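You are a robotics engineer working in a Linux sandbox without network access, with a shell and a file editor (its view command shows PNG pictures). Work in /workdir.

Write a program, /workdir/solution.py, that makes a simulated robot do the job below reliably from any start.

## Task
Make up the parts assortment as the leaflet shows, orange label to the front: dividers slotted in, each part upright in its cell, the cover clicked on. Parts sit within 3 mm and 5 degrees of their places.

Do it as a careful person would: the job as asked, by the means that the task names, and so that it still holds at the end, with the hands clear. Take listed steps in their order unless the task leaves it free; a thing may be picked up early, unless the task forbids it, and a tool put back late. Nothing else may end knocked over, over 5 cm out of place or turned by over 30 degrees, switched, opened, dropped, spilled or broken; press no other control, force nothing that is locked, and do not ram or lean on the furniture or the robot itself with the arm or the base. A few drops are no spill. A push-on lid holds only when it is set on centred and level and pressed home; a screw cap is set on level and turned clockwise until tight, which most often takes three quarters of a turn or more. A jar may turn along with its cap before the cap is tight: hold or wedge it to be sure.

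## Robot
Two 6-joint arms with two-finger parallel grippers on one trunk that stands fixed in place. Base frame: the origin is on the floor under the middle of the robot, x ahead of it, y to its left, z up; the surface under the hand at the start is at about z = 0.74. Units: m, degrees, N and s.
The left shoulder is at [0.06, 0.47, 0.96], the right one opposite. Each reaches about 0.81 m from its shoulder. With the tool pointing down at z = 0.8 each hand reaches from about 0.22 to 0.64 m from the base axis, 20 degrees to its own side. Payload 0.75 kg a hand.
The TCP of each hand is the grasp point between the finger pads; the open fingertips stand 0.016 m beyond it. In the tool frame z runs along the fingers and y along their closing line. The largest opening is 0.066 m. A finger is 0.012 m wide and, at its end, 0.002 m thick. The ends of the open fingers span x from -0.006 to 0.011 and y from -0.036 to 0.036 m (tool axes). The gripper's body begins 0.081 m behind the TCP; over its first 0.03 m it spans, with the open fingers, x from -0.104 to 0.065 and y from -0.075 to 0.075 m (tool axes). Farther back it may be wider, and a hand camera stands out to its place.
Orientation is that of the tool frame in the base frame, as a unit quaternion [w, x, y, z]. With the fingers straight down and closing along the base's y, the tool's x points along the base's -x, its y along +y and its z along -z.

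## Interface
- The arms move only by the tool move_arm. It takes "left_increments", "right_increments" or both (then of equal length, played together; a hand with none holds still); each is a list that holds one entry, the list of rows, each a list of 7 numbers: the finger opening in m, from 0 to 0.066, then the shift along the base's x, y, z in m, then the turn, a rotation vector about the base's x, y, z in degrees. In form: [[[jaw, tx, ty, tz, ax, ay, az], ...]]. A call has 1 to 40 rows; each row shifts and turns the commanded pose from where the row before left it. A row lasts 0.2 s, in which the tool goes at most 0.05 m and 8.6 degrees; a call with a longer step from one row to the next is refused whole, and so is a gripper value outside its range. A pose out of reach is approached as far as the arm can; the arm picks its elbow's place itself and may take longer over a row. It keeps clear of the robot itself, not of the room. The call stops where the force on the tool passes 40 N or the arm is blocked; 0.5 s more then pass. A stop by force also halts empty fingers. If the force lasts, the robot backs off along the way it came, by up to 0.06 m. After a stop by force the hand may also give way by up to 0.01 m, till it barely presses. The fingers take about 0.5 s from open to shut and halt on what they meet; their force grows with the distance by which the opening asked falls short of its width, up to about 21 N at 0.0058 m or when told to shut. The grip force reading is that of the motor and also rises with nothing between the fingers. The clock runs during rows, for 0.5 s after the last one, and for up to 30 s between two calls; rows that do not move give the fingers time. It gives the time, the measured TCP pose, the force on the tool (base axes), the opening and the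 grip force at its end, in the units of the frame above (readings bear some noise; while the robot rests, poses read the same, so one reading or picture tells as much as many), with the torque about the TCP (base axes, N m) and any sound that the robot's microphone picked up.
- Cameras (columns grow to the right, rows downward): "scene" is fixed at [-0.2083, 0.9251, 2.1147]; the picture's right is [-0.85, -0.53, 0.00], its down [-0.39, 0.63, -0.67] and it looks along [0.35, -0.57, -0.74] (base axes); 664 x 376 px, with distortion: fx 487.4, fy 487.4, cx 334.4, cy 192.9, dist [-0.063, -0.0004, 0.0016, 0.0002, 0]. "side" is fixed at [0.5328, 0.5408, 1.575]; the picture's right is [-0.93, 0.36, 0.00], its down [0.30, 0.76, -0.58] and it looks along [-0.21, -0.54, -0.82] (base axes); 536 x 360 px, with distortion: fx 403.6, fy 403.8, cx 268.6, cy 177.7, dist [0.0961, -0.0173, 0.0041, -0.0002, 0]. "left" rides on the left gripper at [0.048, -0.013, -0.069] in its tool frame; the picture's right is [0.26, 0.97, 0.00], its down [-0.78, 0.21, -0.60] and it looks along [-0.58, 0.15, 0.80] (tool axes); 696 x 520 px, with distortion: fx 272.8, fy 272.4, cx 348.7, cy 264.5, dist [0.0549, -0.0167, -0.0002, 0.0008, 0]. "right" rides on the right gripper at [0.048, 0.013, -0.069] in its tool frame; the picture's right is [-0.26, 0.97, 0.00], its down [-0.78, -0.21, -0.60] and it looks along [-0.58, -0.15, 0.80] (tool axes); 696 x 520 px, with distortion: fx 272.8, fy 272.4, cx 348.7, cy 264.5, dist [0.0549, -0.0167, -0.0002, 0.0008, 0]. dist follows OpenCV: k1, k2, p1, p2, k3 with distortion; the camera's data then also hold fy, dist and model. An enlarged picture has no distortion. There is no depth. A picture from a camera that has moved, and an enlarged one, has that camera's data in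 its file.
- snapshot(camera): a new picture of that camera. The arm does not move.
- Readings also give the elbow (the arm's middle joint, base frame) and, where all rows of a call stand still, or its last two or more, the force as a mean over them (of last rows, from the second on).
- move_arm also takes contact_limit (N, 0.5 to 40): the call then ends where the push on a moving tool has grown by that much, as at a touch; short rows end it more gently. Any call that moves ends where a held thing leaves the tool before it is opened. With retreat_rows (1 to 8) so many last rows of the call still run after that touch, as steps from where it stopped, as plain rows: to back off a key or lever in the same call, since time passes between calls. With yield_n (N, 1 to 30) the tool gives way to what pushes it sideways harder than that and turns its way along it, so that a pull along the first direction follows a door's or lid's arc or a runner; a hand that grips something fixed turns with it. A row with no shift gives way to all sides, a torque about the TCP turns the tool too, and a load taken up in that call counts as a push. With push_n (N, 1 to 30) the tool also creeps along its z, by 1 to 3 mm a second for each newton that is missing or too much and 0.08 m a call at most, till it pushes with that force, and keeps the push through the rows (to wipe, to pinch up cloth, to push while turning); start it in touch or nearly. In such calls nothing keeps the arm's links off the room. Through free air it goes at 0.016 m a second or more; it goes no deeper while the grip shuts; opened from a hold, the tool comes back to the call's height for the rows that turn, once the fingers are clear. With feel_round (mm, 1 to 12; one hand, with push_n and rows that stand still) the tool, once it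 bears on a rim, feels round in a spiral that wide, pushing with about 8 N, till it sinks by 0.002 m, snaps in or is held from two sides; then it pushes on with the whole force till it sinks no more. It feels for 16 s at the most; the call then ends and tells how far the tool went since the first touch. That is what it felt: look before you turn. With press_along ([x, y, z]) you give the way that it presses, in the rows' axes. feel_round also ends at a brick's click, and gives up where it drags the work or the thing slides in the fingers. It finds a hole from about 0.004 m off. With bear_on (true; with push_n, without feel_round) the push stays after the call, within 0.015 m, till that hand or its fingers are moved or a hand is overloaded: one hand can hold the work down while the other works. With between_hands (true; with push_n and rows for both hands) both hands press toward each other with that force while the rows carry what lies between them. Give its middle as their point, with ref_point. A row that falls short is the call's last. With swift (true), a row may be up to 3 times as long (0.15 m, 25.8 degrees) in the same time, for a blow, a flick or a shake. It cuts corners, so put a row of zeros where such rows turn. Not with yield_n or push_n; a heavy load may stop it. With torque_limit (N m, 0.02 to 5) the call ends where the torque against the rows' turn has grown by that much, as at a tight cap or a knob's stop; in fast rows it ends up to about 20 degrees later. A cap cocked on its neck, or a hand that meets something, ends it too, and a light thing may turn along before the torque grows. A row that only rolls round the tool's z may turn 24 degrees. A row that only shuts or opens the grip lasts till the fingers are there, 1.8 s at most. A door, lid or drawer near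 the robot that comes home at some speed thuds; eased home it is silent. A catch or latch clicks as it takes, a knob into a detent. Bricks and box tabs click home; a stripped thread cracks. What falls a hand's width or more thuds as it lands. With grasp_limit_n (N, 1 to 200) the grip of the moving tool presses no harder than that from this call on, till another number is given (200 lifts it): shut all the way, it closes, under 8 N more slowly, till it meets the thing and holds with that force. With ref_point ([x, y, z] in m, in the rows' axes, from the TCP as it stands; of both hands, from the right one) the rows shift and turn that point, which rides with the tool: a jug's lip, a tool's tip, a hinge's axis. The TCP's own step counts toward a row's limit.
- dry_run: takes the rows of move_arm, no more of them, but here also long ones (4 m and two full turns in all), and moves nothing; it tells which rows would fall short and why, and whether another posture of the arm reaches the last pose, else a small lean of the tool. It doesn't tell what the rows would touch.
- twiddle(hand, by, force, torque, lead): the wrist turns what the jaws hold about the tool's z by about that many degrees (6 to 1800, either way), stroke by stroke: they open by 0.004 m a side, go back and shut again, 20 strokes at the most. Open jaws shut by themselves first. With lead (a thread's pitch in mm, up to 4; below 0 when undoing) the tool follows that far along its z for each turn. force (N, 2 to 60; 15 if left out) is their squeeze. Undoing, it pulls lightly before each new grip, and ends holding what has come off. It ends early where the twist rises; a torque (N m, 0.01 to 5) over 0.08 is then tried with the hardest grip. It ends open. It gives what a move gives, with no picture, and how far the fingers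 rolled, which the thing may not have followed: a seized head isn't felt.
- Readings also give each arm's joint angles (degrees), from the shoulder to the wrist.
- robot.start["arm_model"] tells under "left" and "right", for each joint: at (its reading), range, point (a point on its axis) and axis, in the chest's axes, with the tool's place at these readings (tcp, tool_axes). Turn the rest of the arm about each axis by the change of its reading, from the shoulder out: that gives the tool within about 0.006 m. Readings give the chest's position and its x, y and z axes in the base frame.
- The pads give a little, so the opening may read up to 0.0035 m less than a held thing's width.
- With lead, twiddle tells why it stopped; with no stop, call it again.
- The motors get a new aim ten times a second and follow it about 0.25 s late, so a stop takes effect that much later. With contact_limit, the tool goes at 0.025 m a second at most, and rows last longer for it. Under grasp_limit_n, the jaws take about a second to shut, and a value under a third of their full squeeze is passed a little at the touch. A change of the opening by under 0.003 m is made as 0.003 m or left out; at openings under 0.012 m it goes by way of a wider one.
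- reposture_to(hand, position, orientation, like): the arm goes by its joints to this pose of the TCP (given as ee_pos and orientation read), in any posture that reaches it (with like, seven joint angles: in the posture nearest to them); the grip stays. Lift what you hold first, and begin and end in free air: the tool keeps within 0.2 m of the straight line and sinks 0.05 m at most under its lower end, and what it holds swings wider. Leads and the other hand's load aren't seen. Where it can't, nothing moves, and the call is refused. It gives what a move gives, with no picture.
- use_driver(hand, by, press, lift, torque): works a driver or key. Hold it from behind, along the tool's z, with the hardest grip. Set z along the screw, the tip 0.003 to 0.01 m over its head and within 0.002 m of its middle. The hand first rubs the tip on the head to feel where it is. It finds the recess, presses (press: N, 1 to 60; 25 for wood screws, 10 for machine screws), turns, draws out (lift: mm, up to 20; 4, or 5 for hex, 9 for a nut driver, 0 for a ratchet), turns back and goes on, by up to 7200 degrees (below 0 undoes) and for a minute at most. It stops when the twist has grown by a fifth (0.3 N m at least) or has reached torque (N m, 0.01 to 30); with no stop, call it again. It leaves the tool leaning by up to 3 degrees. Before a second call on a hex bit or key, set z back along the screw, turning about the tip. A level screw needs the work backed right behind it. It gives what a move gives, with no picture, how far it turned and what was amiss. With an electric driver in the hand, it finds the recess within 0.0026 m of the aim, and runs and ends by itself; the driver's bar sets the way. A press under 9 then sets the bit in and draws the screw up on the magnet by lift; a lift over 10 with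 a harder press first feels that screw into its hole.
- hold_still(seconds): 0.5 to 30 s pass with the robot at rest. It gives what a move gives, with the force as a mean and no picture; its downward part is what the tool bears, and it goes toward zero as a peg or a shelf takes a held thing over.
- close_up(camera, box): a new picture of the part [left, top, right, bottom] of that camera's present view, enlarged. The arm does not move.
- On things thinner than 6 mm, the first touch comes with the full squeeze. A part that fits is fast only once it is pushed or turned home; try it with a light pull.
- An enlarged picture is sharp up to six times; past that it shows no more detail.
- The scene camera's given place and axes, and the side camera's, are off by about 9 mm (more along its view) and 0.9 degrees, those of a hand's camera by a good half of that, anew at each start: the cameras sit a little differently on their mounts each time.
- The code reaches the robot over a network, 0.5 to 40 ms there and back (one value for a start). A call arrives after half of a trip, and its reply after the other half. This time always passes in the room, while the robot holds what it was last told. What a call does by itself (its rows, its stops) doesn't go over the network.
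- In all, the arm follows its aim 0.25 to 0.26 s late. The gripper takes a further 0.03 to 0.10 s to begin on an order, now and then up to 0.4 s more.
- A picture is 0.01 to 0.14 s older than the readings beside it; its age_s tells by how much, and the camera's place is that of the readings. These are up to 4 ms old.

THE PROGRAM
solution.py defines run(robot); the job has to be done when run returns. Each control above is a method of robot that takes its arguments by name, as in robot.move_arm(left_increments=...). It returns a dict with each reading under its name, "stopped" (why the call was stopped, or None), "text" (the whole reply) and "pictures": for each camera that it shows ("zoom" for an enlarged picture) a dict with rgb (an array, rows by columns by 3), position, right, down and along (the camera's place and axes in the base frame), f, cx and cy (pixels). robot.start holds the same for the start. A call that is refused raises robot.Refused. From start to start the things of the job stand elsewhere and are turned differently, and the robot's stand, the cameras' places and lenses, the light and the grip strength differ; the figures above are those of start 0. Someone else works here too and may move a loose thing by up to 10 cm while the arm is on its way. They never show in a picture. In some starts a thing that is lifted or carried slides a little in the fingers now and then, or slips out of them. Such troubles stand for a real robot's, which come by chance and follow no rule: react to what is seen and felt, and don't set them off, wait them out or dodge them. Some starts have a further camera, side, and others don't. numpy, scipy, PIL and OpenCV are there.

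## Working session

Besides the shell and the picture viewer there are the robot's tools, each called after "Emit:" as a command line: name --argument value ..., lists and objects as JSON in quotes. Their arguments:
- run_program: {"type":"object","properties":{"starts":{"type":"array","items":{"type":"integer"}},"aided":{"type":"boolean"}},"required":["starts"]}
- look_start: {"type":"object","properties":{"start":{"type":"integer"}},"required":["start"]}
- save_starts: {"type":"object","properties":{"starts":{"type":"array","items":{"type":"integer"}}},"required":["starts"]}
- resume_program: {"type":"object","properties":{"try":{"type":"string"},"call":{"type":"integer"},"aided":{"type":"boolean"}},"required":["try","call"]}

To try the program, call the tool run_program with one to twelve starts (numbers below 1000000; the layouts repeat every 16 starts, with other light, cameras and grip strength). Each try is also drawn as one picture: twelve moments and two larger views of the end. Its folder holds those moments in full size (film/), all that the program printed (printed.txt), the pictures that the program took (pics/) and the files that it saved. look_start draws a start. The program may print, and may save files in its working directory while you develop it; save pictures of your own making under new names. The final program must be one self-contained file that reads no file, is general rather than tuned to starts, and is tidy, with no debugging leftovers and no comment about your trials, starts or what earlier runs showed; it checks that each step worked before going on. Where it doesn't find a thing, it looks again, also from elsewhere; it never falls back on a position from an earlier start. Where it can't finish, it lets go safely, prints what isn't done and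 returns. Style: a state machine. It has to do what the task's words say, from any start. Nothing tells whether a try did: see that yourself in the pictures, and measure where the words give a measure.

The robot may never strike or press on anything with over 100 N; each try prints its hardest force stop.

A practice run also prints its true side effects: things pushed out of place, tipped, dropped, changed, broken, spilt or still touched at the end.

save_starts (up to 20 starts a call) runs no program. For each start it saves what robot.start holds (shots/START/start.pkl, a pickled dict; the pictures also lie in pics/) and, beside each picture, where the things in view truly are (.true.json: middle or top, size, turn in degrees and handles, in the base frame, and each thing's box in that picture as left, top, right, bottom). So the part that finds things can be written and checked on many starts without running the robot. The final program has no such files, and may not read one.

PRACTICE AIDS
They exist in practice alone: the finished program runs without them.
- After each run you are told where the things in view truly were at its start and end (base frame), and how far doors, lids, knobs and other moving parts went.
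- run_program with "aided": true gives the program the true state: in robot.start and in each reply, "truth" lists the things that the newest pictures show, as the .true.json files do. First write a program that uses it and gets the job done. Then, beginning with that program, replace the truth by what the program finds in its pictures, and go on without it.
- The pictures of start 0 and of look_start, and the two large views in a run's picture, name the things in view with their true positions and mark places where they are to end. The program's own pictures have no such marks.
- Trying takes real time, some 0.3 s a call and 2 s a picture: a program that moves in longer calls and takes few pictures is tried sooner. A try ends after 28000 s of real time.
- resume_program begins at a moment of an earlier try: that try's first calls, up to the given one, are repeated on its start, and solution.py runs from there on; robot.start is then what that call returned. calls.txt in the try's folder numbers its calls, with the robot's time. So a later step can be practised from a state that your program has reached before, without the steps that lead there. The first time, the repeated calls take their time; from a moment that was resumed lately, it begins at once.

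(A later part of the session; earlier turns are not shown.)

View /workdir/my/scenes0.png

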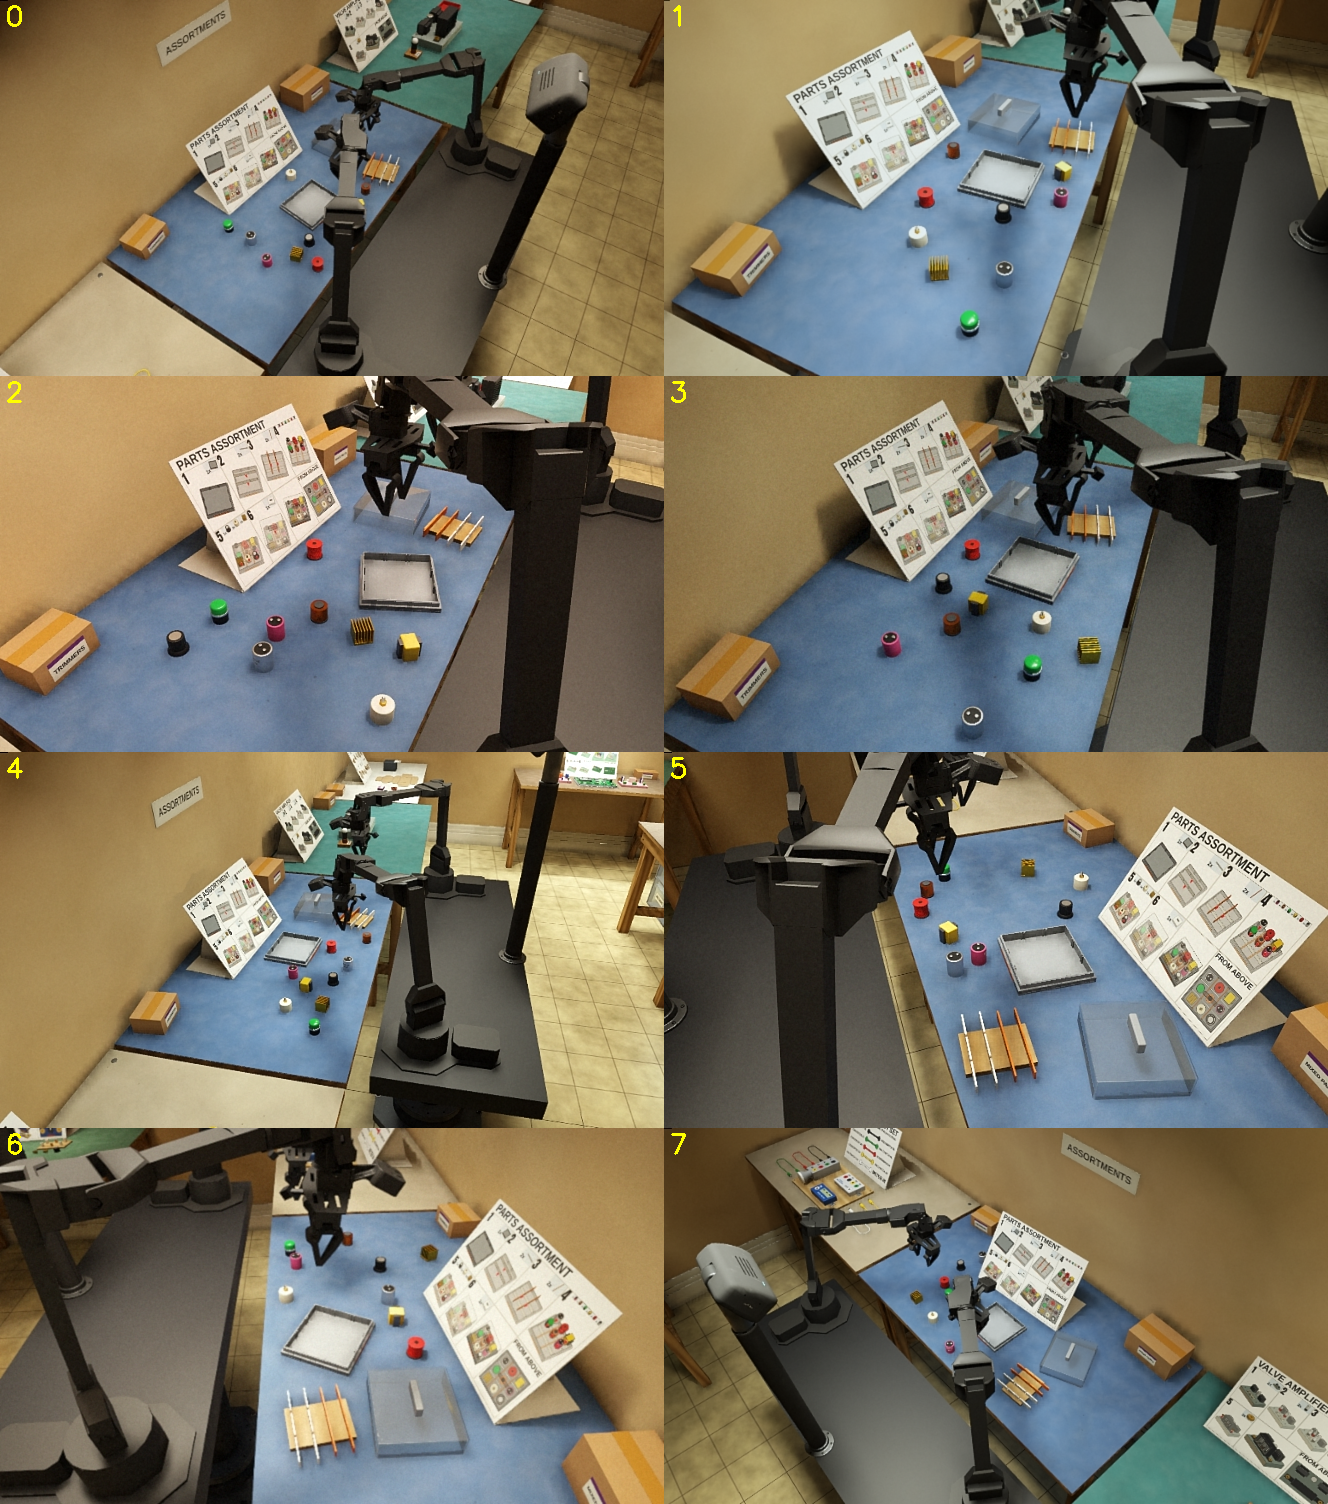

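View /workdir/my/scenes1.png

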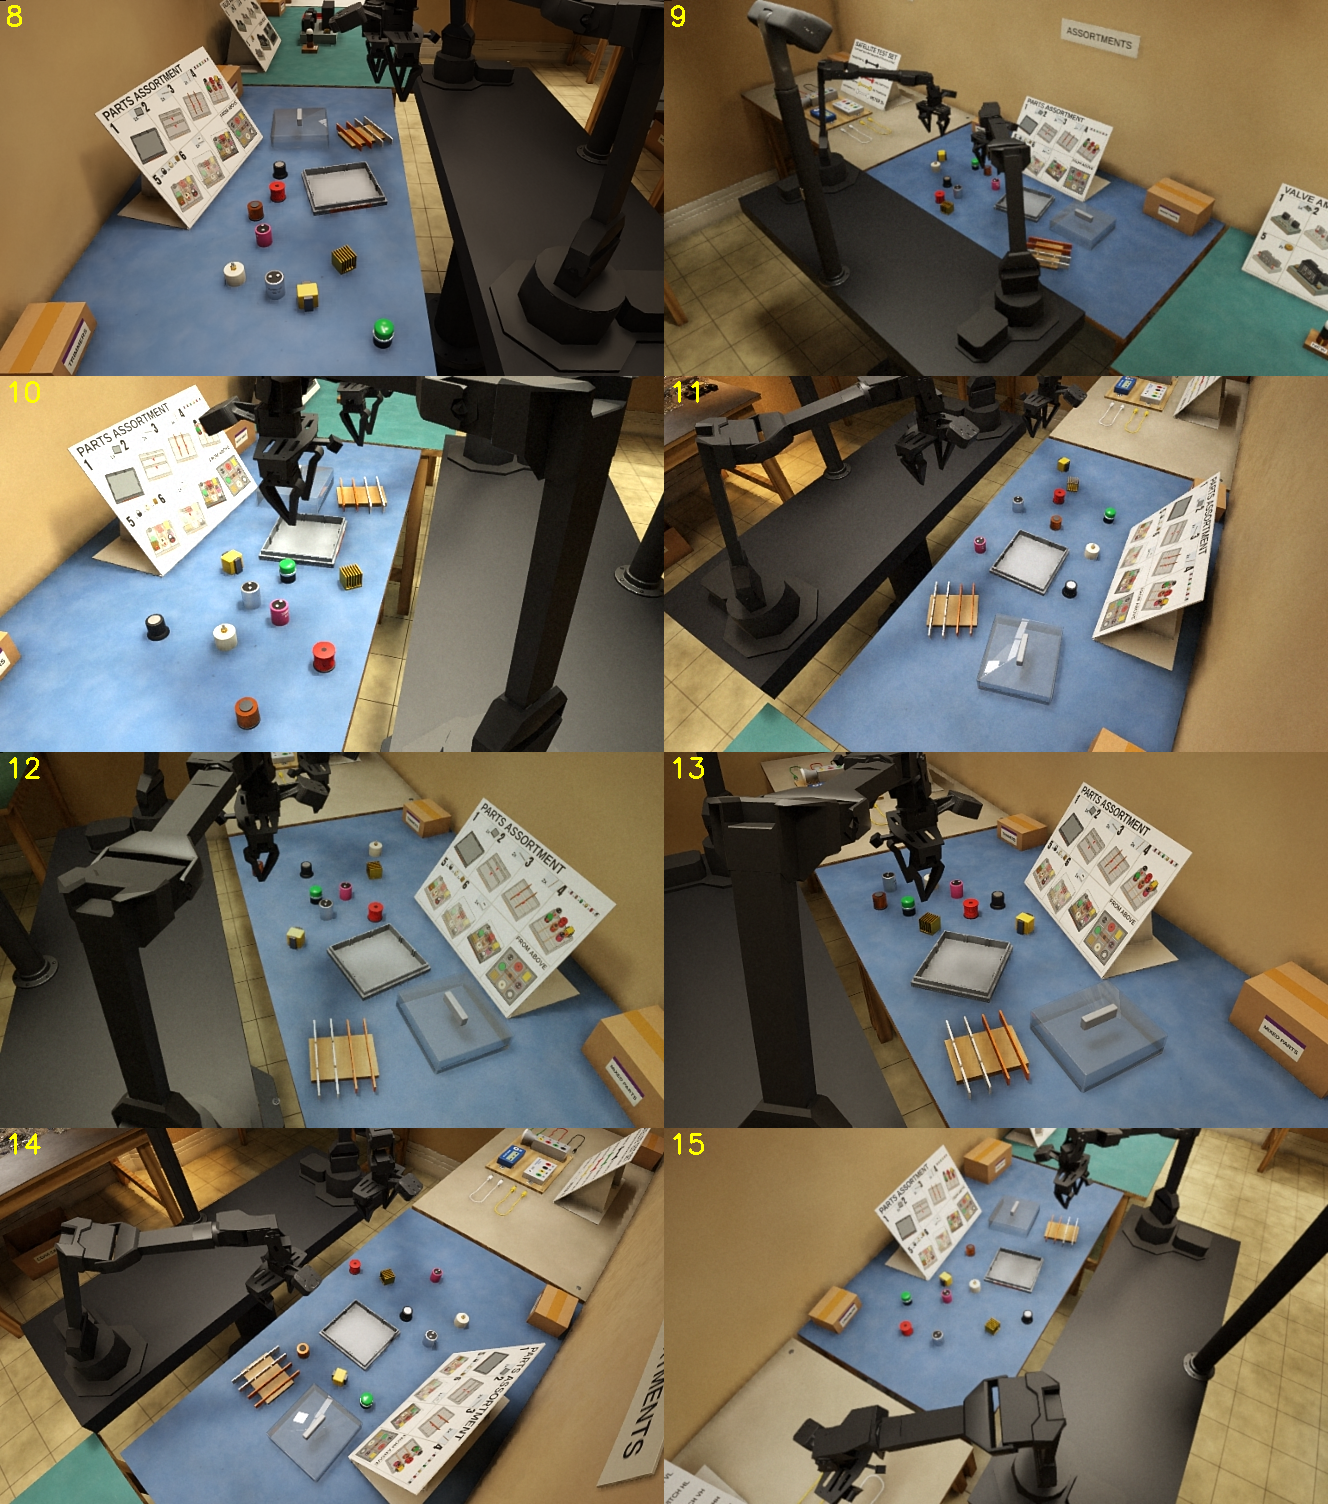

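```bash
cd /workdir; cat > solution.py <<'E'
import numpy as np, cv2, pickle
def save(name,r,cam='zoom'):
    p=r['pictures'][cam]
    cv2.imwrite(name+'.png',p['rgb'][:,:,::-1])
    print(name,{k:(v if k!='rgb' else v.shape) for k,v in p.items()})
def run(robot):
    print(robot.start.keys())
    print([m for m in dir(robot) if not m.startswith('_')])
    r=robot.close_up(camera='left',box=[60,290,390,520]); save('leaf',r)
    print(r['text'])
    r=robot.close_up(camera='right',box=[380,280,560,415]); save('leaf2',r)
    r=robot.close_up(camera='right',box=[440,20,696,230]); save('case',r)
    r=robot.close_up(camera='right',box=[110,0,350,200]); save('div',r)
    r=robot.close_up(camera='right',box=[190,200,390,360]); save('cover',r)
    r=robot.close_up(camera='side',box=[160,140,270,240]); save('case_s',r)
    r=robot.close_up(camera='side',box=[0,80,140,310]); save('leaf_s',r)
    r=robot.snapshot(camera='left'); print(r['text']); print(r.keys())
E
```

```text
(no output)
```

Emit:
run_program --starts '[0]' --aided true

```text
start 0: the program ran to its end; ended at 0 s after 8 calls; force stops 0; side effects: none; picture: runs/003_start0/film.png
truly, at the start (base frame, m): grey assortment case middle [0.47, -0.013, 0.752], turned -99.0 degrees; long white divider middle [0.288, -0.311, 0.754], turned -78.0 degrees; long white divider middle [0.32, -0.305, 0.754], turned -78.0 degrees; short orange divider middle [0.352, -0.298, 0.754], turned -78.0 degrees; short orange divider middle [0.385, -0.291, 0.754], turned -78.0 degrees; silver capacitor middle [0.556, 0.236, 0.763], turned -10.0 degrees; red wire spool middle [0.304, 0.202, 0.758], turned -180.0 degrees; yellow transformer middle [0.317, -0.09, 0.759], turned 137.0 degrees; green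 pilot lamp middle [0.659, 0.236, 0.761], turned -3.0 degrees; copper choke middle [0.336, -0.175, 0.758], turned -39.0 degrees; pink capacitor middle [0.456, 0.279, 0.761], turned 85.0 degrees; gold heat sink middle [0.387, 0.206, 0.757], turned 107.0 degrees; cream rheostat middle [0.618, -0.088, 0.763], turned -10.0 degrees; fluted black knob middle [0.385, 0.133, 0.757], turned 127.0 degrees; clear cover middle [0.559, -0.349, 0.775], turned -92.0 degrees; divider stand middle [0.336, -0.301, 0.745], turned -78.0 degrees
truly, at the end (base frame, m): grey assortment case middle [0.47, -0.013, 0.752], turned -99.0 degrees; long white divider middle [0.288, -0.311, 0.754], turned -78.0 degrees; long white divider middle [0.32, -0.305, 0.754], turned -78.0 degrees; short orange divider middle [0.352, -0.298, 0.754], turned -78.0 degrees; short orange divider middle [0.385, -0.291, 0.754], turned -78.0 degrees; silver capacitor middle [0.556, 0.236, 0.763], turned -10.0 degrees; red wire spool middle [0.304, 0.202, 0.758], turned -180.0 degrees; yellow transformer middle [0.317, -0.09, 0.759], turned 137.0 degrees; green pilot lamp middle [0.659, 0.236, 0.761], turned -3.0 degrees; copper choke middle [0.336, -0.175, 0.758], turned -39.0 degrees; pink capacitor middle [0.456, 0.279, 0.761], turned 85.0 degrees; gold heat sink middle [0.387, 0.206, 0.757], turned 107.0 degrees; cream rheostat middle [0.618, -0.088, 0.763], turned -10.0 degrees; fluted black knob middle [0.385, 0.133, 0.757], turned 127.0 degrees; clear cover middle [0.559, -0.349, 0.775], turned -92.0 degrees; divider stand middle [0.336, -0.301, 0.745], turned -78.0 degrees
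dict_keys(['stopped', 'text', 'time_s', 'left_ee_pos', 'left_orientation', 'left_contact_force', 'left_moment', 'left_grip_width', 'left_finger_force', 'left_joint angles', 'left_elbow', 'right_ee_pos', 'right_orientation', 'right_contact_force', 'right_moment', 'right_grip_width', 'right_finger_force', 'right_joint angles', 'right_elbow', 'chest position', 'chest axes', 'truth', 'pictures', 'arm_model'])
['Refused', 'start']
leaf {'position': array([0.2379, 0.0316, 1.1344]), 'right': array([-0.2526,  0.9673,  0.022 ]), 'down': array([0.7823, 0.1908, 0.5928]), 'along': array([ 0.5693,  0.167 , -0.805 ]), 'f': 593.9, 'cx': 606.1, 'cy': -37.6, 'age_s': 0.035, 'rgb': (517, 696, 3)}
2.18 times; it has an f, cx and cy of its own
leaf2 {'position': array([ 0.3354, -0.2103,  1.0598]), 'right': array([ 0.2508,  0.9679, -0.0163]), 'down': array([ 0.7863, -0.1939,  0.5866]), 'along': array([ 0.5646, -0.16  , -0.8097]), 'f': 1058.1, 'cx': -110.6, 'cy': -58.8, 'age_s': 0.02, 'rgb': (517, 696, 3)}
case {'position': array([ 0.3354, -0.2103,  1.0598]), 'right': array([ 0.2509,  0.9679, -0.0163]), 'down': array([ 0.7863, -0.1939,  0.5866]), 'along': array([ 0.5646, -0.1601, -0.8097]), 'f': 693.5, 'cx': -181.2, 'cy': 600.8, 'age_s': 0.016, 'rgb': (517, 696, 3)}
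div {'position': array([ 0.3354, -0.2103,  1.0598]), 'right': array([ 0.2509,  0.9679, -0.0163]), 'down': array([ 0.7863, -0.1939,  0.5866]), 'along': array([ 0.5646, -0.16  , -0.8097]), 'f': 730.7, 'cx': 656.4, 'cy': 684.8, 'age_s': 0.033, 'rgb': (517, 696, 3)}
cover {'position': array([ 0.3354, -0.2103,  1.0598]), 'right': array([ 0.2508,  0.9679, -0.0162]), 'down': array([ 0.7861, -0.1939,  0.5868]), 'along': array([ 0.5648, -0.16  , -0.8096]), 'f': 886.6, 'cx': 535.0, 'cy': 208.7, 'age_s': 0.03, 'rgb': (517, 696, 3)}
case_s {'position': array([0.5328, 0.5408, 1.575 ]), 'right': array([-0.9323,  0.3618,  0.    ]), 'down': array([ 0.2957,  0.7619, -0.5763]), 'along': array([-0.2085, -0.5372, -0.8173]), 'f': 1446.6, 'cx': 458.6, 'cy': 135.0, 'age_s': 0.073, 'rgb': (357, 536, 3)}
leaf_s {'position': array([0.5328, 0.5408, 1.575 ]), 'right': array([-0.9323,  0.3618,  0.    ]), 'down': array([ 0.2957,  0.7619, -0.5763]), 'along': array([-0.2085, -0.5372, -0.8173]), 'f': 638.6, 'cx': 424.6, 'cy': 152.9, 'age_s': 0.093, 'rgb': (357, 536, 3)}
taken
dict_keys(['stopped', 'text', 'taken', 'truth', 'pictures'])
```

```bash
cd /workdir; ls runs/003_start0 runs/003_start0/*; cat runs/003_start0/calls.txt
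```

```text
runs/003_start0/calls.txt
runs/003_start0/case.png
runs/003_start0/case_s.png
runs/003_start0/cover.png
runs/003_start0/div.png
runs/003_start0/film.png
runs/003_start0/leaf.png
runs/003_start0/leaf2.png
runs/003_start0/leaf_s.png
runs/003_start0/printed.txt
runs/003_start0/solution.py

runs/003_start0:
calls.txt
case.png
case_s.png
cover.png
div.png
film
film.png
leaf.png
leaf2.png
leaf_s.png
pics
printed.txt
solution.py

runs/003_start0/film:
00_0s.png
01_0s.png
02_0s.png
03_0s.png
04_0s.png
05_0s.png
06_0s.png
07_0s.png
08_0s.png
09_0s.png
10_0s.png
11_0s.png

runs/003_start0/pics:
000_left.json
000_left.png
000_right.json
000_right.png
000_scene.json
000_scene.png
000_side.json
000_side.png
001_zoom.json
001_zoom.png
002_zoom.json
002_zoom.png
003_zoom.json
003_zoom.png
004_zoom.json
004_zoom.png
005_zoom.json
005_zoom.png
006_zoom.json
006_zoom.png
007_zoom.json
007_zoom.png
008_left.json
008_left.png
1 0.1 s close_up
2 0.1 s close_up
3 0.1 s close_up
4 0.2 s close_up
5 0.2 s close_up
6 0.2 s close_up
7 0.3 s close_up
8 0.3 s snapshot
```

View /workdir/runs/003_start0/leaf.png

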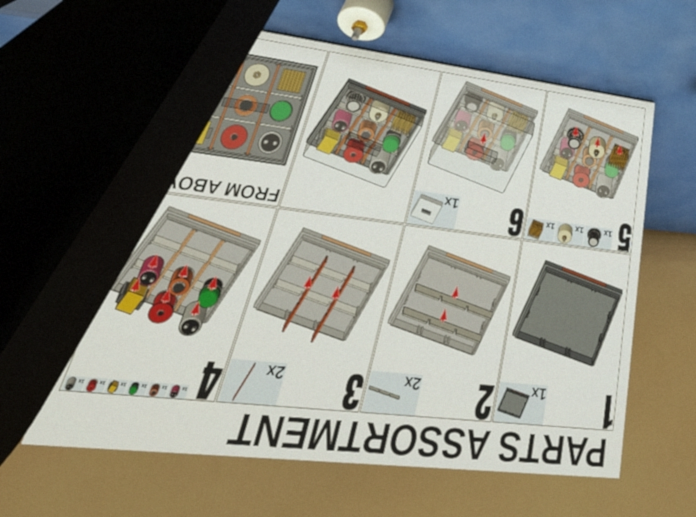

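View /workdir/runs/003_start0/leaf2.png

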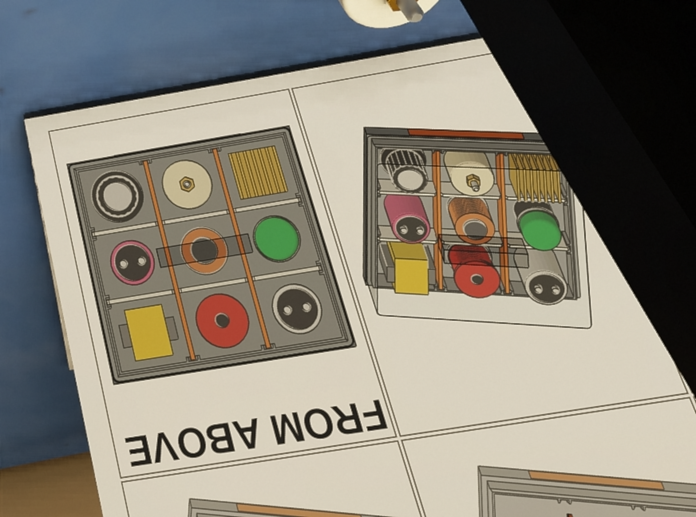

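View /workdir/runs/003_start0/case.png

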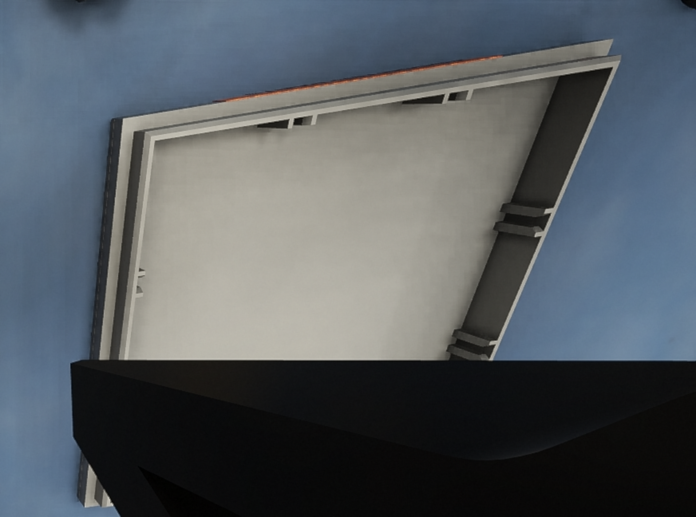

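View /workdir/runs/003_start0/div.png

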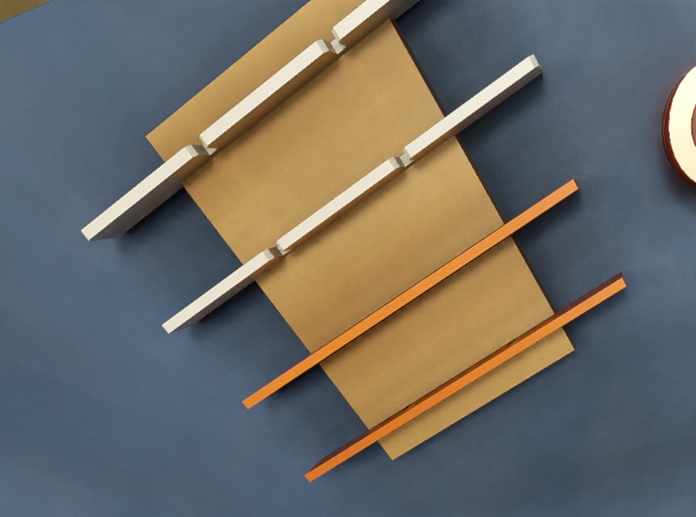

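View /workdir/runs/003_start0/film.png

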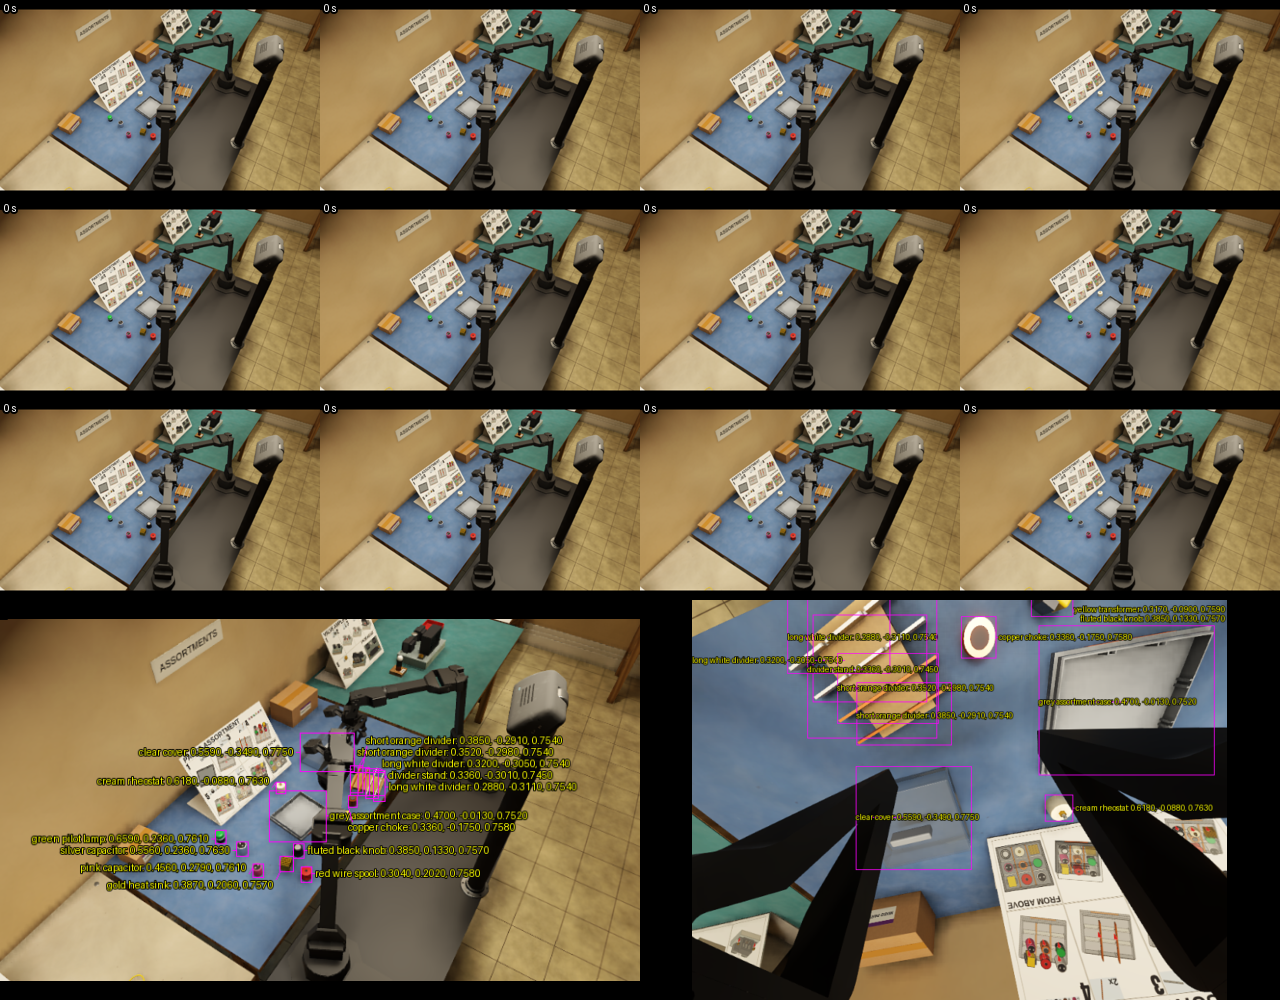

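```bash
cd /workdir; cat > dev.py <<'E'
import numpy as np, cv2, pickle, time
from scipy.spatial.transform import Rotation as Rot
np.set_printoptions(precision=4,suppress=True,linewidth=160)
def q2R(q): return Rot.from_quat([q[1],q[2],q[3],q[0]]).as_matrix()
def pose(r,h): return np.array(r[h+'_ee_pos']), q2R(r[h+'_orientation'])
DOWN=np.diag([-1.,1,-1])
def Rz(a): return Rot.from_euler('z',a,degrees=True).as_matrix()
def Ry(a): return Rot.from_euler('y',a,degrees=True).as_matrix()
def Rx(a): return Rot.from_euler('x',a,degrees=True).as_matrix()
def rv(R): return Rot.from_matrix(R).as_rotvec(degrees=True)
class Dev:
    def __init__(s,robot):
        s.robot=robot; s.r=robot.start; s.jaw={'left':0.066,'right':0.066}; s.n=0
    def rel(s,h,d,w=(0,0,0),n=None,jaw=None,hold=0,**kw):
        if jaw is not None: s.jaw[h]=jaw
        d=np.array(d,float); w=np.array(w,float)
        if n is None: n=int(max(1,np.ceil(np.linalg.norm(d)/0.03),np.ceil(np.linalg.norm(w)/7)))
        rows=[[s.jaw[h],*(d/n).tolist(),*(w/n).tolist()]]*n+[[s.jaw[h],0,0,0,0,0,0]]*hold
        s.r=s.robot.move_arm(**{h+'_increments':[rows]},**kw)
        if s.r['stopped']: print('STOP',s.r['stopped'])
        return s.r
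    def goto(s,h,p,R,**kw):
        p0,R0=pose(s.r,h)
        return s.rel(h,np.array(p)-p0,rv(R@R0.T),**kw)
    def keep(s,name,pic,extra=None):
        d=dict(pic); d['read']={k:v for k,v in s.r.items() if k not in('pictures','text','arm_model')}; d['extra']=extra
        pickle.dump(d,open(name+'.pkl','wb')); cv2.imwrite(name+'.png',pic['rgb'][:,:,::-1]); return d
    def snap(s,h,name):
        r=s.robot.snapshot(camera=h); return s.keep(name,r['pictures'][h],r.get('truth'))
    def zoom(s,h,box,name):
        r=s.robot.close_up(camera=h,box=[int(b) for b in box]); return s.keep(name,r['pictures']['zoom'],r.get('truth'))
    def show(s,h,tag=''):
        p,R=pose(s.r,h); print(tag,'t',s.r['time_s'],p,rv(R@DOWN.T).round(2),s.r[h+'_contact_force'],s.r[h+'_joint angles'],s.r[h+'_grip_width'],s.r[h+'_finger_force'])
E
cat > solution.py <<'E'
import sys; sys.path.insert(0,'/workdir')
from dev import *
def run(robot):
    d=Dev(robot); h='right'
    d.show(h)
    t=time.time(); r=d.rel(h,[0,0,0]); print(time.time()-t, r['text'], r.keys(), r['pictures'].keys() if 'pictures' in r else None); d.show(h)
    t=time.time(); d.rel('left',[0,0.25,0]); print(time.time()-t); d.show('left')
    t=time.time(); d.goto(h,[0.47,-0.02,0.86],DOWN); print(time.time()-t); d.show(h,'goto')
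    for i in range(2): d.rel(h,[0,0,0]); d.show(h,'zero')
    for ax in range(3):
        for sg in [1]*6+[-1]*8:
            v=np.zeros(3); v[ax]=0.001*sg
            d.rel(h,v); d.show(h,f'{ax} {sg}')
    for sg in [1]*4+[-1]*6:
        d.rel(h,[0,0,0],[0,0,0.5*sg]); d.show(h,f'yaw {sg}')
    t=time.time(); d.snap(h,'a'); print(time.time()-t)
    print(robot.dry_run(right_increments=[[[0.066,0.3,0.3,0,0,0,0]]]))
E
```

```text
(no output)
```

Emit:
run_program --starts '[0]'

```text
start 0: the program ran to its end; ended at 44 s after 59 calls; force stops 0; side effects: none; picture: runs/004_start0/film.png
truly, at the start (base frame, m): grey assortment case middle [0.47, -0.013, 0.752], turned -99.0 degrees; long white divider middle [0.288, -0.311, 0.754], turned -78.0 degrees; long white divider middle [0.32, -0.305, 0.754], turned -78.0 degrees; short orange divider middle [0.352, -0.298, 0.754], turned -78.0 degrees; short orange divider middle [0.385, -0.291, 0.754], turned -78.0 degrees; silver capacitor middle [0.556, 0.236, 0.763], turned -10.0 degrees; red wire spool middle [0.304, 0.202, 0.758], turned -180.0 degrees; yellow transformer middle [0.317, -0.09, 0.759], turned 137.0 degrees; green pilot lamp middle [0.659, 0.236, 0.761], turned -3.0 degrees; copper choke middle [0.336, -0.175, 0.758], turned -39.0 degrees; pink capacitor middle [0.456, 0.279, 0.761], turned 85.0 degrees; gold heat sink middle [0.387, 0.206, 0.757], turned 107.0 degrees; cream rheostat middle [0.618, -0.088, 0.763], turned -10.0 degrees; fluted black knob middle [0.385, 0.133, 0.757], turned 127.0 degrees; clear cover middle [0.559, -0.349, 0.775], turned -92.0 degrees; divider stand middle [0.336, -0.301, 0.745], turned -78.0 degrees
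truly, at the end (base frame, m): grey assortment case middle [0.47, -0.013, 0.752], turned -99.0 degrees; long white divider middle [0.288, -0.311, 0.754], turned -78.0 degrees; long white divider middle [0.32, -0.305, 0.754], turned -78.0 degrees; short orange divider middle [0.352, -0.298, 0.754], turned -78.0 degrees; short orange divider middle [0.385, -0.291, 0.754], turned -78.0 degrees; silver capacitor middle [0.556, 0.236, 0.763], turned -10.0 degrees; red wire spool middle [0.304, 0.202, 0.758], turned -180.0 degrees; yellow transformer middle [0.317, -0.09, 0.759], turned 137.0 degrees; green pilot lamp middle [0.659, 0.236, 0.761], turned -3.0 degrees; copper choke middle [0.336, -0.175, 0.758], turned -39.0 degrees; pink capacitor middle [0.456, 0.279, 0.761], turned 85.0 degrees; gold heat sink middle [0.387, 0.206, 0.757], turned 107.0 degrees; cream rheostat middle [0.618, -0.088, 0.763], turned -10.0 degrees; fluted black knob middle [0.385, 0.133, 0.757], turned 127.0 degrees; clear cover middle [0.559, -0.349, 0.775], turned -92.0 degrees; divider stand middle [0.336, -0.301, 0.745], turned -78.0 degrees
 [5.8, 6.2, -1.2] [47.6, 61.4, 0.0, 28.2, -0.1, 91.9, 47.7] 0.0659 0.0
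2 -1 t 33.6 [ 0.4565 -0.0362  0.8543] [-0.92  0.69 -0.11] [5.1, 5.4, -0.8] [47.6, 61.4, 0.0, 28.1, -0.1, 91.7, 47.7] 0.0659 0.0
2 -1 t 34.4 [ 0.4567 -0.0359  0.8542] [-0.8   0.57 -0.11] [11.8, 12.7, -0.5] [47.6, 61.2, 0.0, 28.5, -0.1, 91.3, 47.7] 0.0659 0.1
2 -1 t 35.0 [ 0.4568 -0.0357  0.8543] [-0.8   0.57 -0.11] [8.2, 9.7, -0.2] [47.6, 61.2, 0.0, 28.4, -0.1, 91.3, 47.7] 0.0659 0.0
2 -1 t 35.8 [ 0.457  -0.0356  0.8544] [-0.69  0.46 -0.11] [7.6, 8.2, -1.4] [47.6, 61.2, 0.0, 28.4, -0.1, 91.2, 47.7] 0.0659 0.1
2 -1 t 36.5 [ 0.4572 -0.0354  0.8544] [-0.69  0.46 -0.11] [5.7, 5.9, 0.1] [47.6, 61.2, 0.0, 28.4, -0.1, 91.2, 47.7] 0.0659 0.1
2 -1 t 37.2 [ 0.4571 -0.0358  0.8525] [-0.57  0.46 -0.11] [10.1, 12.4, -0.1] [47.6, 61.0, 0.0, 29.2, -0.1, 90.6, 47.7] 0.0659 0.1
yaw 1 t 37.9 [ 0.457  -0.036   0.8525] [-0.8   0.57  0.  ] [0.0, -0.2, -1.8] [47.6, 61.2, 0.0, 28.8, -0.1, 91.0, 47.5] 0.0659 0.0
yaw 1 t 38.6 [ 0.457  -0.0362  0.8527] [-0.8   0.57  0.69] [-1.4, -0.9, -1.6] [47.6, 61.2, 0.0, 28.8, -0.1, 91.0, 46.8] 0.0659 0.1
yaw 1 t 39.3 [ 0.4561 -0.0353  0.8527] [-0.57  0.69  1.15] [4.6, 5.9, -0.1] [47.6, 61.1, 0.0, 29.0, 0.2, 90.8, 46.5] 0.0659 0.0
yaw 1 t 40.0 [ 0.4561 -0.0353  0.8528] [-0.46  0.69  1.6 ] [1.8, 2.4, -0.9] [47.6, 61.1, 0.0, 28.9, 0.2, 90.9, 46.0] 0.0659 0.1
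yaw -1 t 40.7 [ 0.456  -0.0354  0.8528] [-0.57  0.69  1.6 ] [2.7, 3.2, -1.0] [47.6, 61.1, 0.0, 28.9, 0.2, 90.9, 45.9] 0.0659 0.0
yaw -1 t 41.4 [ 0.4561 -0.0355  0.8529] [-0.57  0.69  1.49] [3.1, 3.1, -0.7] [47.6, 61.1, 0.0, 29.0, 0.2, 90.9, 46.0] 0.0659 0.0
yaw -1 t 42.1 [ 0.4561 -0.0355  0.8529] [-0.57  0.69  1.03] [3.9, 4.4, -0.3] [47.6, 61.1, 0.0, 29.0, 0.2, 90.9, 46.6] 0.0659 0.1
yaw -1 t 42.8 [ 0.4561 -0.0356  0.853 ] [-0.57  0.69  0.34] [4.0, 4.5, -0.7] [47.6, 61.1, 0.0, 29.0, 0.1, 90.9, 47.1] 0.0659 0.1
yaw -1 t 43.5 [ 0.4562 -0.0356  0.853 ] [-0.57  0.69 -0.23] [4.5, 4.4, -0.1] [47.6, 61.1, 0.0, 29.0, 0.1, 90.9, 47.7] 0.0659 0.1
yaw -1 t 44.2 [ 0.4562 -0.0357  0.8531] [-0.57  0.69 -0.69] [4.4, 5.1, -0.5] [47.6, 61.1, 0.0, 29.0, 0.1, 90.9, 48.3] 0.0659 0.1
0.7675092220306396
{'stopped': None, 'text': 'right hand would fall short: row 1 (row 1: the arm is stretched; short by 0.417 m and 0.0 degrees; no clear posture reaches the last pose from here)', 'right hand would fall short': 'row 1 (row 1: the arm is stretched; short by 0.417 m and 0.0 degrees; no clear posture reaches the last pose from here)', 'pictures': {}}
```

```bash
cd /workdir; head -70 runs/004_start0/printed.txt | cut -c1-200; ls runs/004_start0/pics
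```

```text
 t 0.0 [ 0.3813 -0.2235  0.9902] [-0.8   1.03  0.34] [-0.2, -1.5, 0.1] [37.5, 10.7, 0.0, 89.7, 0.0, 80.9, 37.2] 0.0659 0.0
0.30306005477905273 time_s: 0.8
left_ee_pos: [0.2861, 0.0459, 1.0651]
left_orientation: [-0.005, 0.002, 1.0, 0.01]
left_contact_force: [-1.9, 4.3, -2.7]
left_mean force: [-1.18, 2.78, -1.96]
left_moment: [-0.1, -0.01, -0.04]
left_grip_width: 0.0659
left_finger_force: 0.0
left_joint angles: [61.9, 27.9, 0.0, 49.1, 0.0, 104.3, 61.7]
left_elbow: [0.151, 0.3, 1.1969]
right_ee_pos: [0.382, -0.2238, 0.9902]
right_orientation: [-0.006, -0.003, 1.0, -0.006]
right_contact_force: [2.3, 2.1, 1.3]
right_mean force: [1.46, 1.08, 0.64]
right_moment: [0.01, 0.12, 0.02]
right_grip_width: 0.0659
right_finger_force: 0.1
right_joint angles: [37.5, 10.7, 0.0, 89.7, -0.1, 80.7, 37.2]
right_elbow: [0.1499, -0.4011, 1.244]
right joints allow a turn about the tool's z of: [130.0, -210.0]
chest position: [-0.0, 0.0002, 0.9599]
chest axes: [[1.0, 0.0, 0.0], [0.0, 1.0, 0.0], [0.0, 0.0, 1.0]] dict_keys(['stopped', 'text', 'time_s', 'left_ee_pos', 'left_orientation', 'left_contact_force', 'left_mean force', 'left_moment', 'left
 t 0.8 [ 0.382  -0.2238  0.9902] [-0.69  0.69  0.34] [2.3, 2.1, 1.3] [37.5, 10.7, 0.0, 89.7, -0.1, 80.7, 37.2] 0.0659 0.1
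0.8030664920806885
 t 3.1 [0.2852 0.2928 1.0704] [ 0.46  0.69 -0.23] [4.3, -3.4, 1.9] [38.1, -13.2, 0.0, 102.4, 0.1, 91.6, 37.9] 0.0659 0.0
0.8300430774688721
goto t 5.4 [ 0.4643 -0.0363  0.8599] [-1.03  0.8   0.11] [-3.3, -4.5, 0.0] [47.1, 67.0, 0.0, 15.9, -0.1, 98.4, 46.9] 0.0659 0.1
zero t 6.2 [ 0.4655 -0.0346  0.8541] [-0.8   0.46  0.11] [4.9, 4.5, -2.6] [47.1, 68.1, 0.0, 14.8, -0.1, 98.1, 46.9] 0.0659 0.1
zero t 6.8 [ 0.4651 -0.0351  0.8526] [-1.03  0.69  0.11] [5.3, 3.7, -2.6] [47.1, 68.1, 0.0, 15.1, -0.1, 98.0, 46.9] 0.0659 0.1
0 1 t 7.6 [ 0.4649 -0.0352  0.8524] [-1.03  0.8   0.11] [5.4, 5.4, -2.2] [47.1, 68.1, 0.0, 15.2, -0.1, 98.0, 46.9] 0.0659 0.1
0 1 t 8.3 [ 0.4642 -0.0359  0.8501] [-1.26  0.92  0.11] [7.7, 7.0, -2.5] [47.1, 67.6, 0.0, 16.6, -0.1, 97.3, 46.9] 0.0659 0.0
0 1 t 9.0 [ 0.4644 -0.0356  0.8502] [-1.15  0.8   0.11] [6.9, 6.8, -2.6] [47.1, 67.6, 0.0, 16.6, -0.1, 97.2, 46.9] 0.0659 0.1
0 1 t 9.7 [ 0.4644 -0.0356  0.8503] [-1.15  0.8   0.11] [5.7, 6.9, -3.0] [47.1, 67.6, 0.0, 16.6, -0.1, 97.2, 46.9] 0.0659 0.0
0 1 t 10.4 [ 0.4652 -0.0346  0.8627] [-0.46  0.23  0.11] [-4.6, -5.7, 1.6] [47.1, 67.0, 0.0, 15.4, -0.1, 98.2, 47.0] 0.0659 0.0
0 1 t 11.1 [ 0.4654 -0.0344  0.8632] [-0.46  0.23  0.11] [-4.1, -4.7, 1.4] [47.1, 67.0, 0.0, 15.2, -0.1, 98.2, 47.0] 0.0659 0.1
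0 -1 t 11.8 [ 0.465  -0.0349  0.8609] [-0.69  0.34  0.11] [-3.5, -4.5, 1.3] [47.1, 67.4, 0.0, 14.8, -0.1, 98.6, 47.0] 0.0659 0.0
0 -1 t 12.5 [ 0.4656 -0.0344  0.8546] [-0.69  0.46  0.11] [2.2, 2.4, -2.9] [47.1, 68.6, 0.0, 13.6, -0.1, 98.7, 47.0] 0.0659 0.1
0 -1 t 13.2 [ 0.4641 -0.0359  0.8495] [-1.26  0.92  0.11] [8.3, 8.2, -2.0] [47.1, 66.9, 0.0, 18.1, -0.1, 96.5, 47.0] 0.0659 0.0
0 -1 t 13.9 [ 0.463  -0.037   0.8484] [-1.37  1.15  0.11] [6.9, 6.4, -2.3] [47.1, 65.9, 0.0, 20.3, -0.1, 95.5, 47.0] 0.0659 0.1
0 -1 t 14.9 [ 0.4615 -0.038   0.8477] [-1.37  1.15 -0.11] [3.1, 2.1, -2.6] [47.1, 64.4, 0.0, 23.5, -0.1, 94.0, 47.1] 0.0659 0.0
0 -1 t 15.6 [ 0.4615 -0.0378  0.8476] [-1.26  1.15 -0.11] [6.4, 6.1, -2.9] [47.1, 64.2, 0.0, 23.9, -0.1, 93.6, 47.2] 0.0659 0.1
0 -1 t 16.3 [ 0.4611 -0.0377  0.8497] [-1.03  0.8  -0.11] [13.1, 13.1, -2.0] [47.2, 63.1, 0.0, 25.7, -0.1, 92.6, 47.2] 0.0659 0.1
0 -1 t 17.0 [ 0.4601 -0.0379  0.8495] [-1.15  0.8  -0.11] [13.4, 13.6, -1.5] [47.2, 62.5, 0.0, 26.9, -0.1, 92.0, 47.3] 0.0659 0.1
1 1 t 17.7 [ 0.4588 -0.0373  0.85  ] [-1.15  1.03 -0.11] [-1.4, -3.0, -2.4] [47.4, 62.9, 0.0, 26.0, -0.1, 92.7, 47.4] 0.0659 0.1
1 1 t 18.4 [ 0.4588 -0.0365  0.8509] [-1.15  0.92 -0.23] [-4.0, -6.3, -2.5] [47.4, 63.0, 0.0, 25.5, -0.1, 93.0, 47.5] 0.0659 0.0
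1 1 t 19.4 [ 0.4589 -0.0356  0.8523] [-1.15  0.8  -0.11] [-5.3, -6.1, -2.1] [47.5, 63.2, 0.0, 24.8, -0.1, 93.3, 47.5] 0.0659 0.0
1 1 t 20.1 [ 0.4602 -0.0329  0.8575] [-0.57  0.46 -0.11] [-3.8, -5.7, -1.5] [47.6, 63.9, 0.0, 22.6, -0.1, 94.3, 47.6] 0.0659 0.1
1 1 t 20.8 [ 0.4607 -0.0319  0.8595] [-0.46  0.34 -0.11] [-5.0, -6.6, 0.0] [47.6, 64.5, 0.0, 21.0, -0.1, 95.1, 47.7] 0.0659 0.0
1 1 t 21.5 [ 0.4623 -0.0302  0.864 ] [ 0.   -0.11 -0.11] [-1.0, -4.0, 0.7] [47.6, 65.6, 0.0, 17.9, -0.1, 96.5, 47.7] 0.0659 0.1
1 -1 t 22.2 [ 0.4623 -0.03    0.8643] [ 0.   -0.23 -0.11] [2.6, 2.2, 1.5] [47.6, 65.3, 0.0, 18.3, -0.1, 96.2, 47.7] 0.0659 0.1
1 -1 t 22.9 [ 0.4613 -0.0306  0.8617] [-0.11  0.   -0.11] [2.6, 3.4, 0.6] [47.6, 64.6, 0.0, 20.3, -0.1, 95.2, 47.7] 0.0659 0.1
1 -1 t 23.6 [ 0.4594 -0.0329  0.8565] [-0.69  0.46 -0.11] [2.0, 0.8, 0.0] [47.6, 63.7, 0.0, 23.0, -0.1, 94.1, 47.7] 0.0659 0.0
1 -1 t 24.3 [ 0.4593 -0.0329  0.8566] [-0.57  0.34 -0.11] [3.4, 2.6, -0.6] [47.6, 63.6, 0.0, 23.3, -0.1, 93.9, 47.7] 0.0659 0.0
1 -1 t 25.0 [ 0.4587 -0.0332  0.855 ] [-0.69  0.46 -0.11] [8.0, 8.0, -0.1] [47.6, 63.1, 0.0, 24.7, -0.1, 93.1, 47.7] 0.0659 0.0
1 -1 t 25.7 [ 0.4572 -0.0349  0.8503] [-1.03  0.8  -0.11] [13.4, 14.8, -1.4] [47.6, 62.5, 0.0, 26.7, -0.1, 92.1, 47.7] 0.0659 0.0
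1 -1 t 26.4 [ 0.4571 -0.0353  0.8489] [-1.03  0.8  -0.11] [12.6, 14.7, -0.8] [47.6, 62.2, 0.0, 27.6, -0.1, 91.5, 47.7] 0.0659 0.1
1 -1 t 27.1 [ 0.4563 -0.0359  0.8488] [-1.03  0.8  -0.11] [11.7, 14.3, -1.0] [47.6, 61.5, 0.0, 28.9, -0.1, 90.9, 47.7] 0.0659 0.1
2 1 t 27.8 [ 0.4563 -0.0359  0.8492] [-1.03  0.69 -0.11] [11.6, 13.3, -1.9] [47.6, 61.5, 0.0, 28.8, -0.1, 90.9, 47.7] 0.0659 0.1
2 1 t 28.5 [ 0.4562 -0.036   0.8505] [-0.92  0.69 -0.11] [12.6, 14.6, -1.3] [47.6, 61.3, 0.0, 29.1, -0.1, 90.9, 47.7] 0.0659 0.0
2 1 t 29.2 [ 0.4557 -0.0368  0.8513] [-1.15  0.92 -0.11] [1.7, 0.9, -3.9] [47.6, 61.5, 0.0, 28.6, -0.1, 91.5, 47.7] 0.0659 0.1
2 1 t 29.9 [ 0.455  -0.0374  0.852 ] [-1.37  1.15 -0.11] [-3.4, -2.3, -3.7] [47.6, 61.6, 0.0, 28.2, -0.1, 92.0, 47.7] 0.0659 0.0
2 1 t 30.7 [ 0.4554 -0.0372  0.8534] [-1.26  1.15 -0.11] [-0.2, 0.3, -3.1] [47.6, 61.5, 0.0, 28.0, -0.1, 92.2, 47.7] 0.0659 0.0
2 1 t 31.4 [ 0.4554 -0.0372  0.8536] [-1.26  1.15 -0.11] [1.2, 2.7, -3.4] [47.6, 61.5, 0.0, 27.9, -0.1, 92.2, 47.7] 0.0659 0.1
2 -1 t 32.1 [ 0.4554 -0.0372  0.8539] [-1.26  1.03 -0.11] [2.1, 3.5, -1.9] [47.6, 61.5, 0.0, 28.0, -0.1, 92.2, 47.7] 0.0659 0.2
2 -1 t 32.8 [ 0.456  -0.0367  0.8541] [-1.15  0.92 -0.11] [5.8, 6.2, -1.2] [47.6, 61.4, 0.0, 28.2, -0.1, 91.9, 47.7] 0.0659 0.0
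2 -1 t 33.6 [ 0.4565 -0.0362  0.8543] [-0.92  0.69 -0.11] [5.1, 5.4, -0.8] [47.6, 61.4, 0.0, 28.1, -0.1, 91.7, 47.7] 0.0659 0.0
2 -1 t 34.4 [ 0.4567 -0.0359  0.8542] [-0.8   0.57 -0.11] [11.8, 12.7, -0.5] [47.6, 61.2, 0.0, 28.5, -0.1, 91.3, 47.7] 0.0659 0.1
2 -1 t 35.0 [ 0.4568 -0.0357  0.8543] [-0.8   0.57 -0.11] [8.2, 9.7, -0.2] [47.6, 61.2, 0.0, 28.4, -0.1, 91.3, 47.7] 0.0659 0.0
2 -1 t 35.8 [ 0.457  -0.0356  0.8544] [-0.69  0.46 -0.11] [7.6, 8.2, -1.4] [47.6, 61.2, 0.0, 28.4, -0.1, 91.2, 47.7] 0.0659 0.1
000_left.json
000_left.png
000_right.json
000_right.png
000_scene.json
000_scene.png
000_side.json
000_side.png
066_right.json
066_right.png
```

View /workdir/runs/004_start0/a.png

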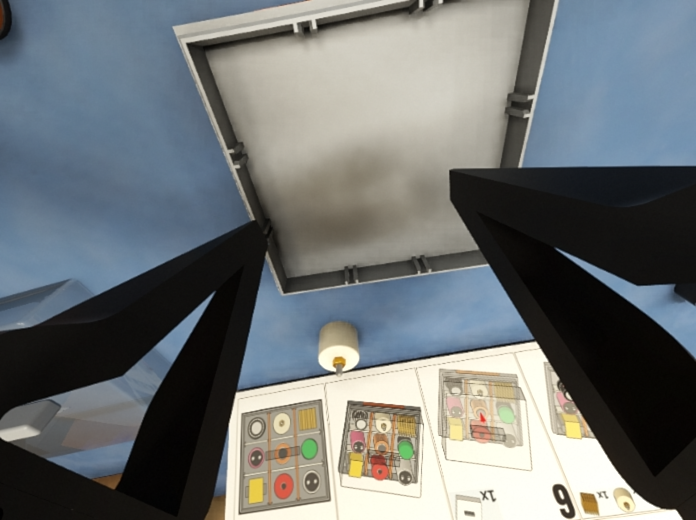

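```bash
cd /workdir; cat >> dev.py <<'E'
_log=open('log.txt','a')
def L(*a): print(*a,file=_log,flush=True)
def show(s,h,tag=''):
    p,R=pose(s.r,h); L(tag,'t',s.r['time_s'],(p*1000).round(1),rv(R@DOWN.T).round(1),s.r[h+'_contact_force'],s.r[h+'_joint angles'],s.r[h+'_grip_width'],s.r[h+'_finger_force'])
Dev.show=show
E
cat > solution.py <<'E'
import sys; sys.path.insert(0,'/workdir')
from dev import *
def run(robot):
    d=Dev(robot); h='right'
    d.rel('left',[0,0.25,0])
    d.goto(h,[0.40,-0.10,0.86],DOWN); d.show(h,'goto')
    for i in range(2): d.rel(h,[0,0,0]); d.show(h,'zero')
    robot.hold_still(seconds=3); d.rel(h,[0,0,0]); d.show(h,'hold')
    for ax in range(3):
        for sg in [1]*5+[-1]*7:
            v=np.zeros(3); v[ax]=0.001*sg
            d.rel(h,v); d.show(h,f'{ax} {sg}')
    for v in ([0,0,.03],[0,0,-.03],[.03,0,0],[-.03,0,0],[0,.03,0],[0,-.03,0]):
        d.rel(h,v,n=4); d.show(h,f'{v}')
        d.rel(h,[0,0,0],n=4); d.show(h,f'   rest')
E
```

```text
(no output)
```

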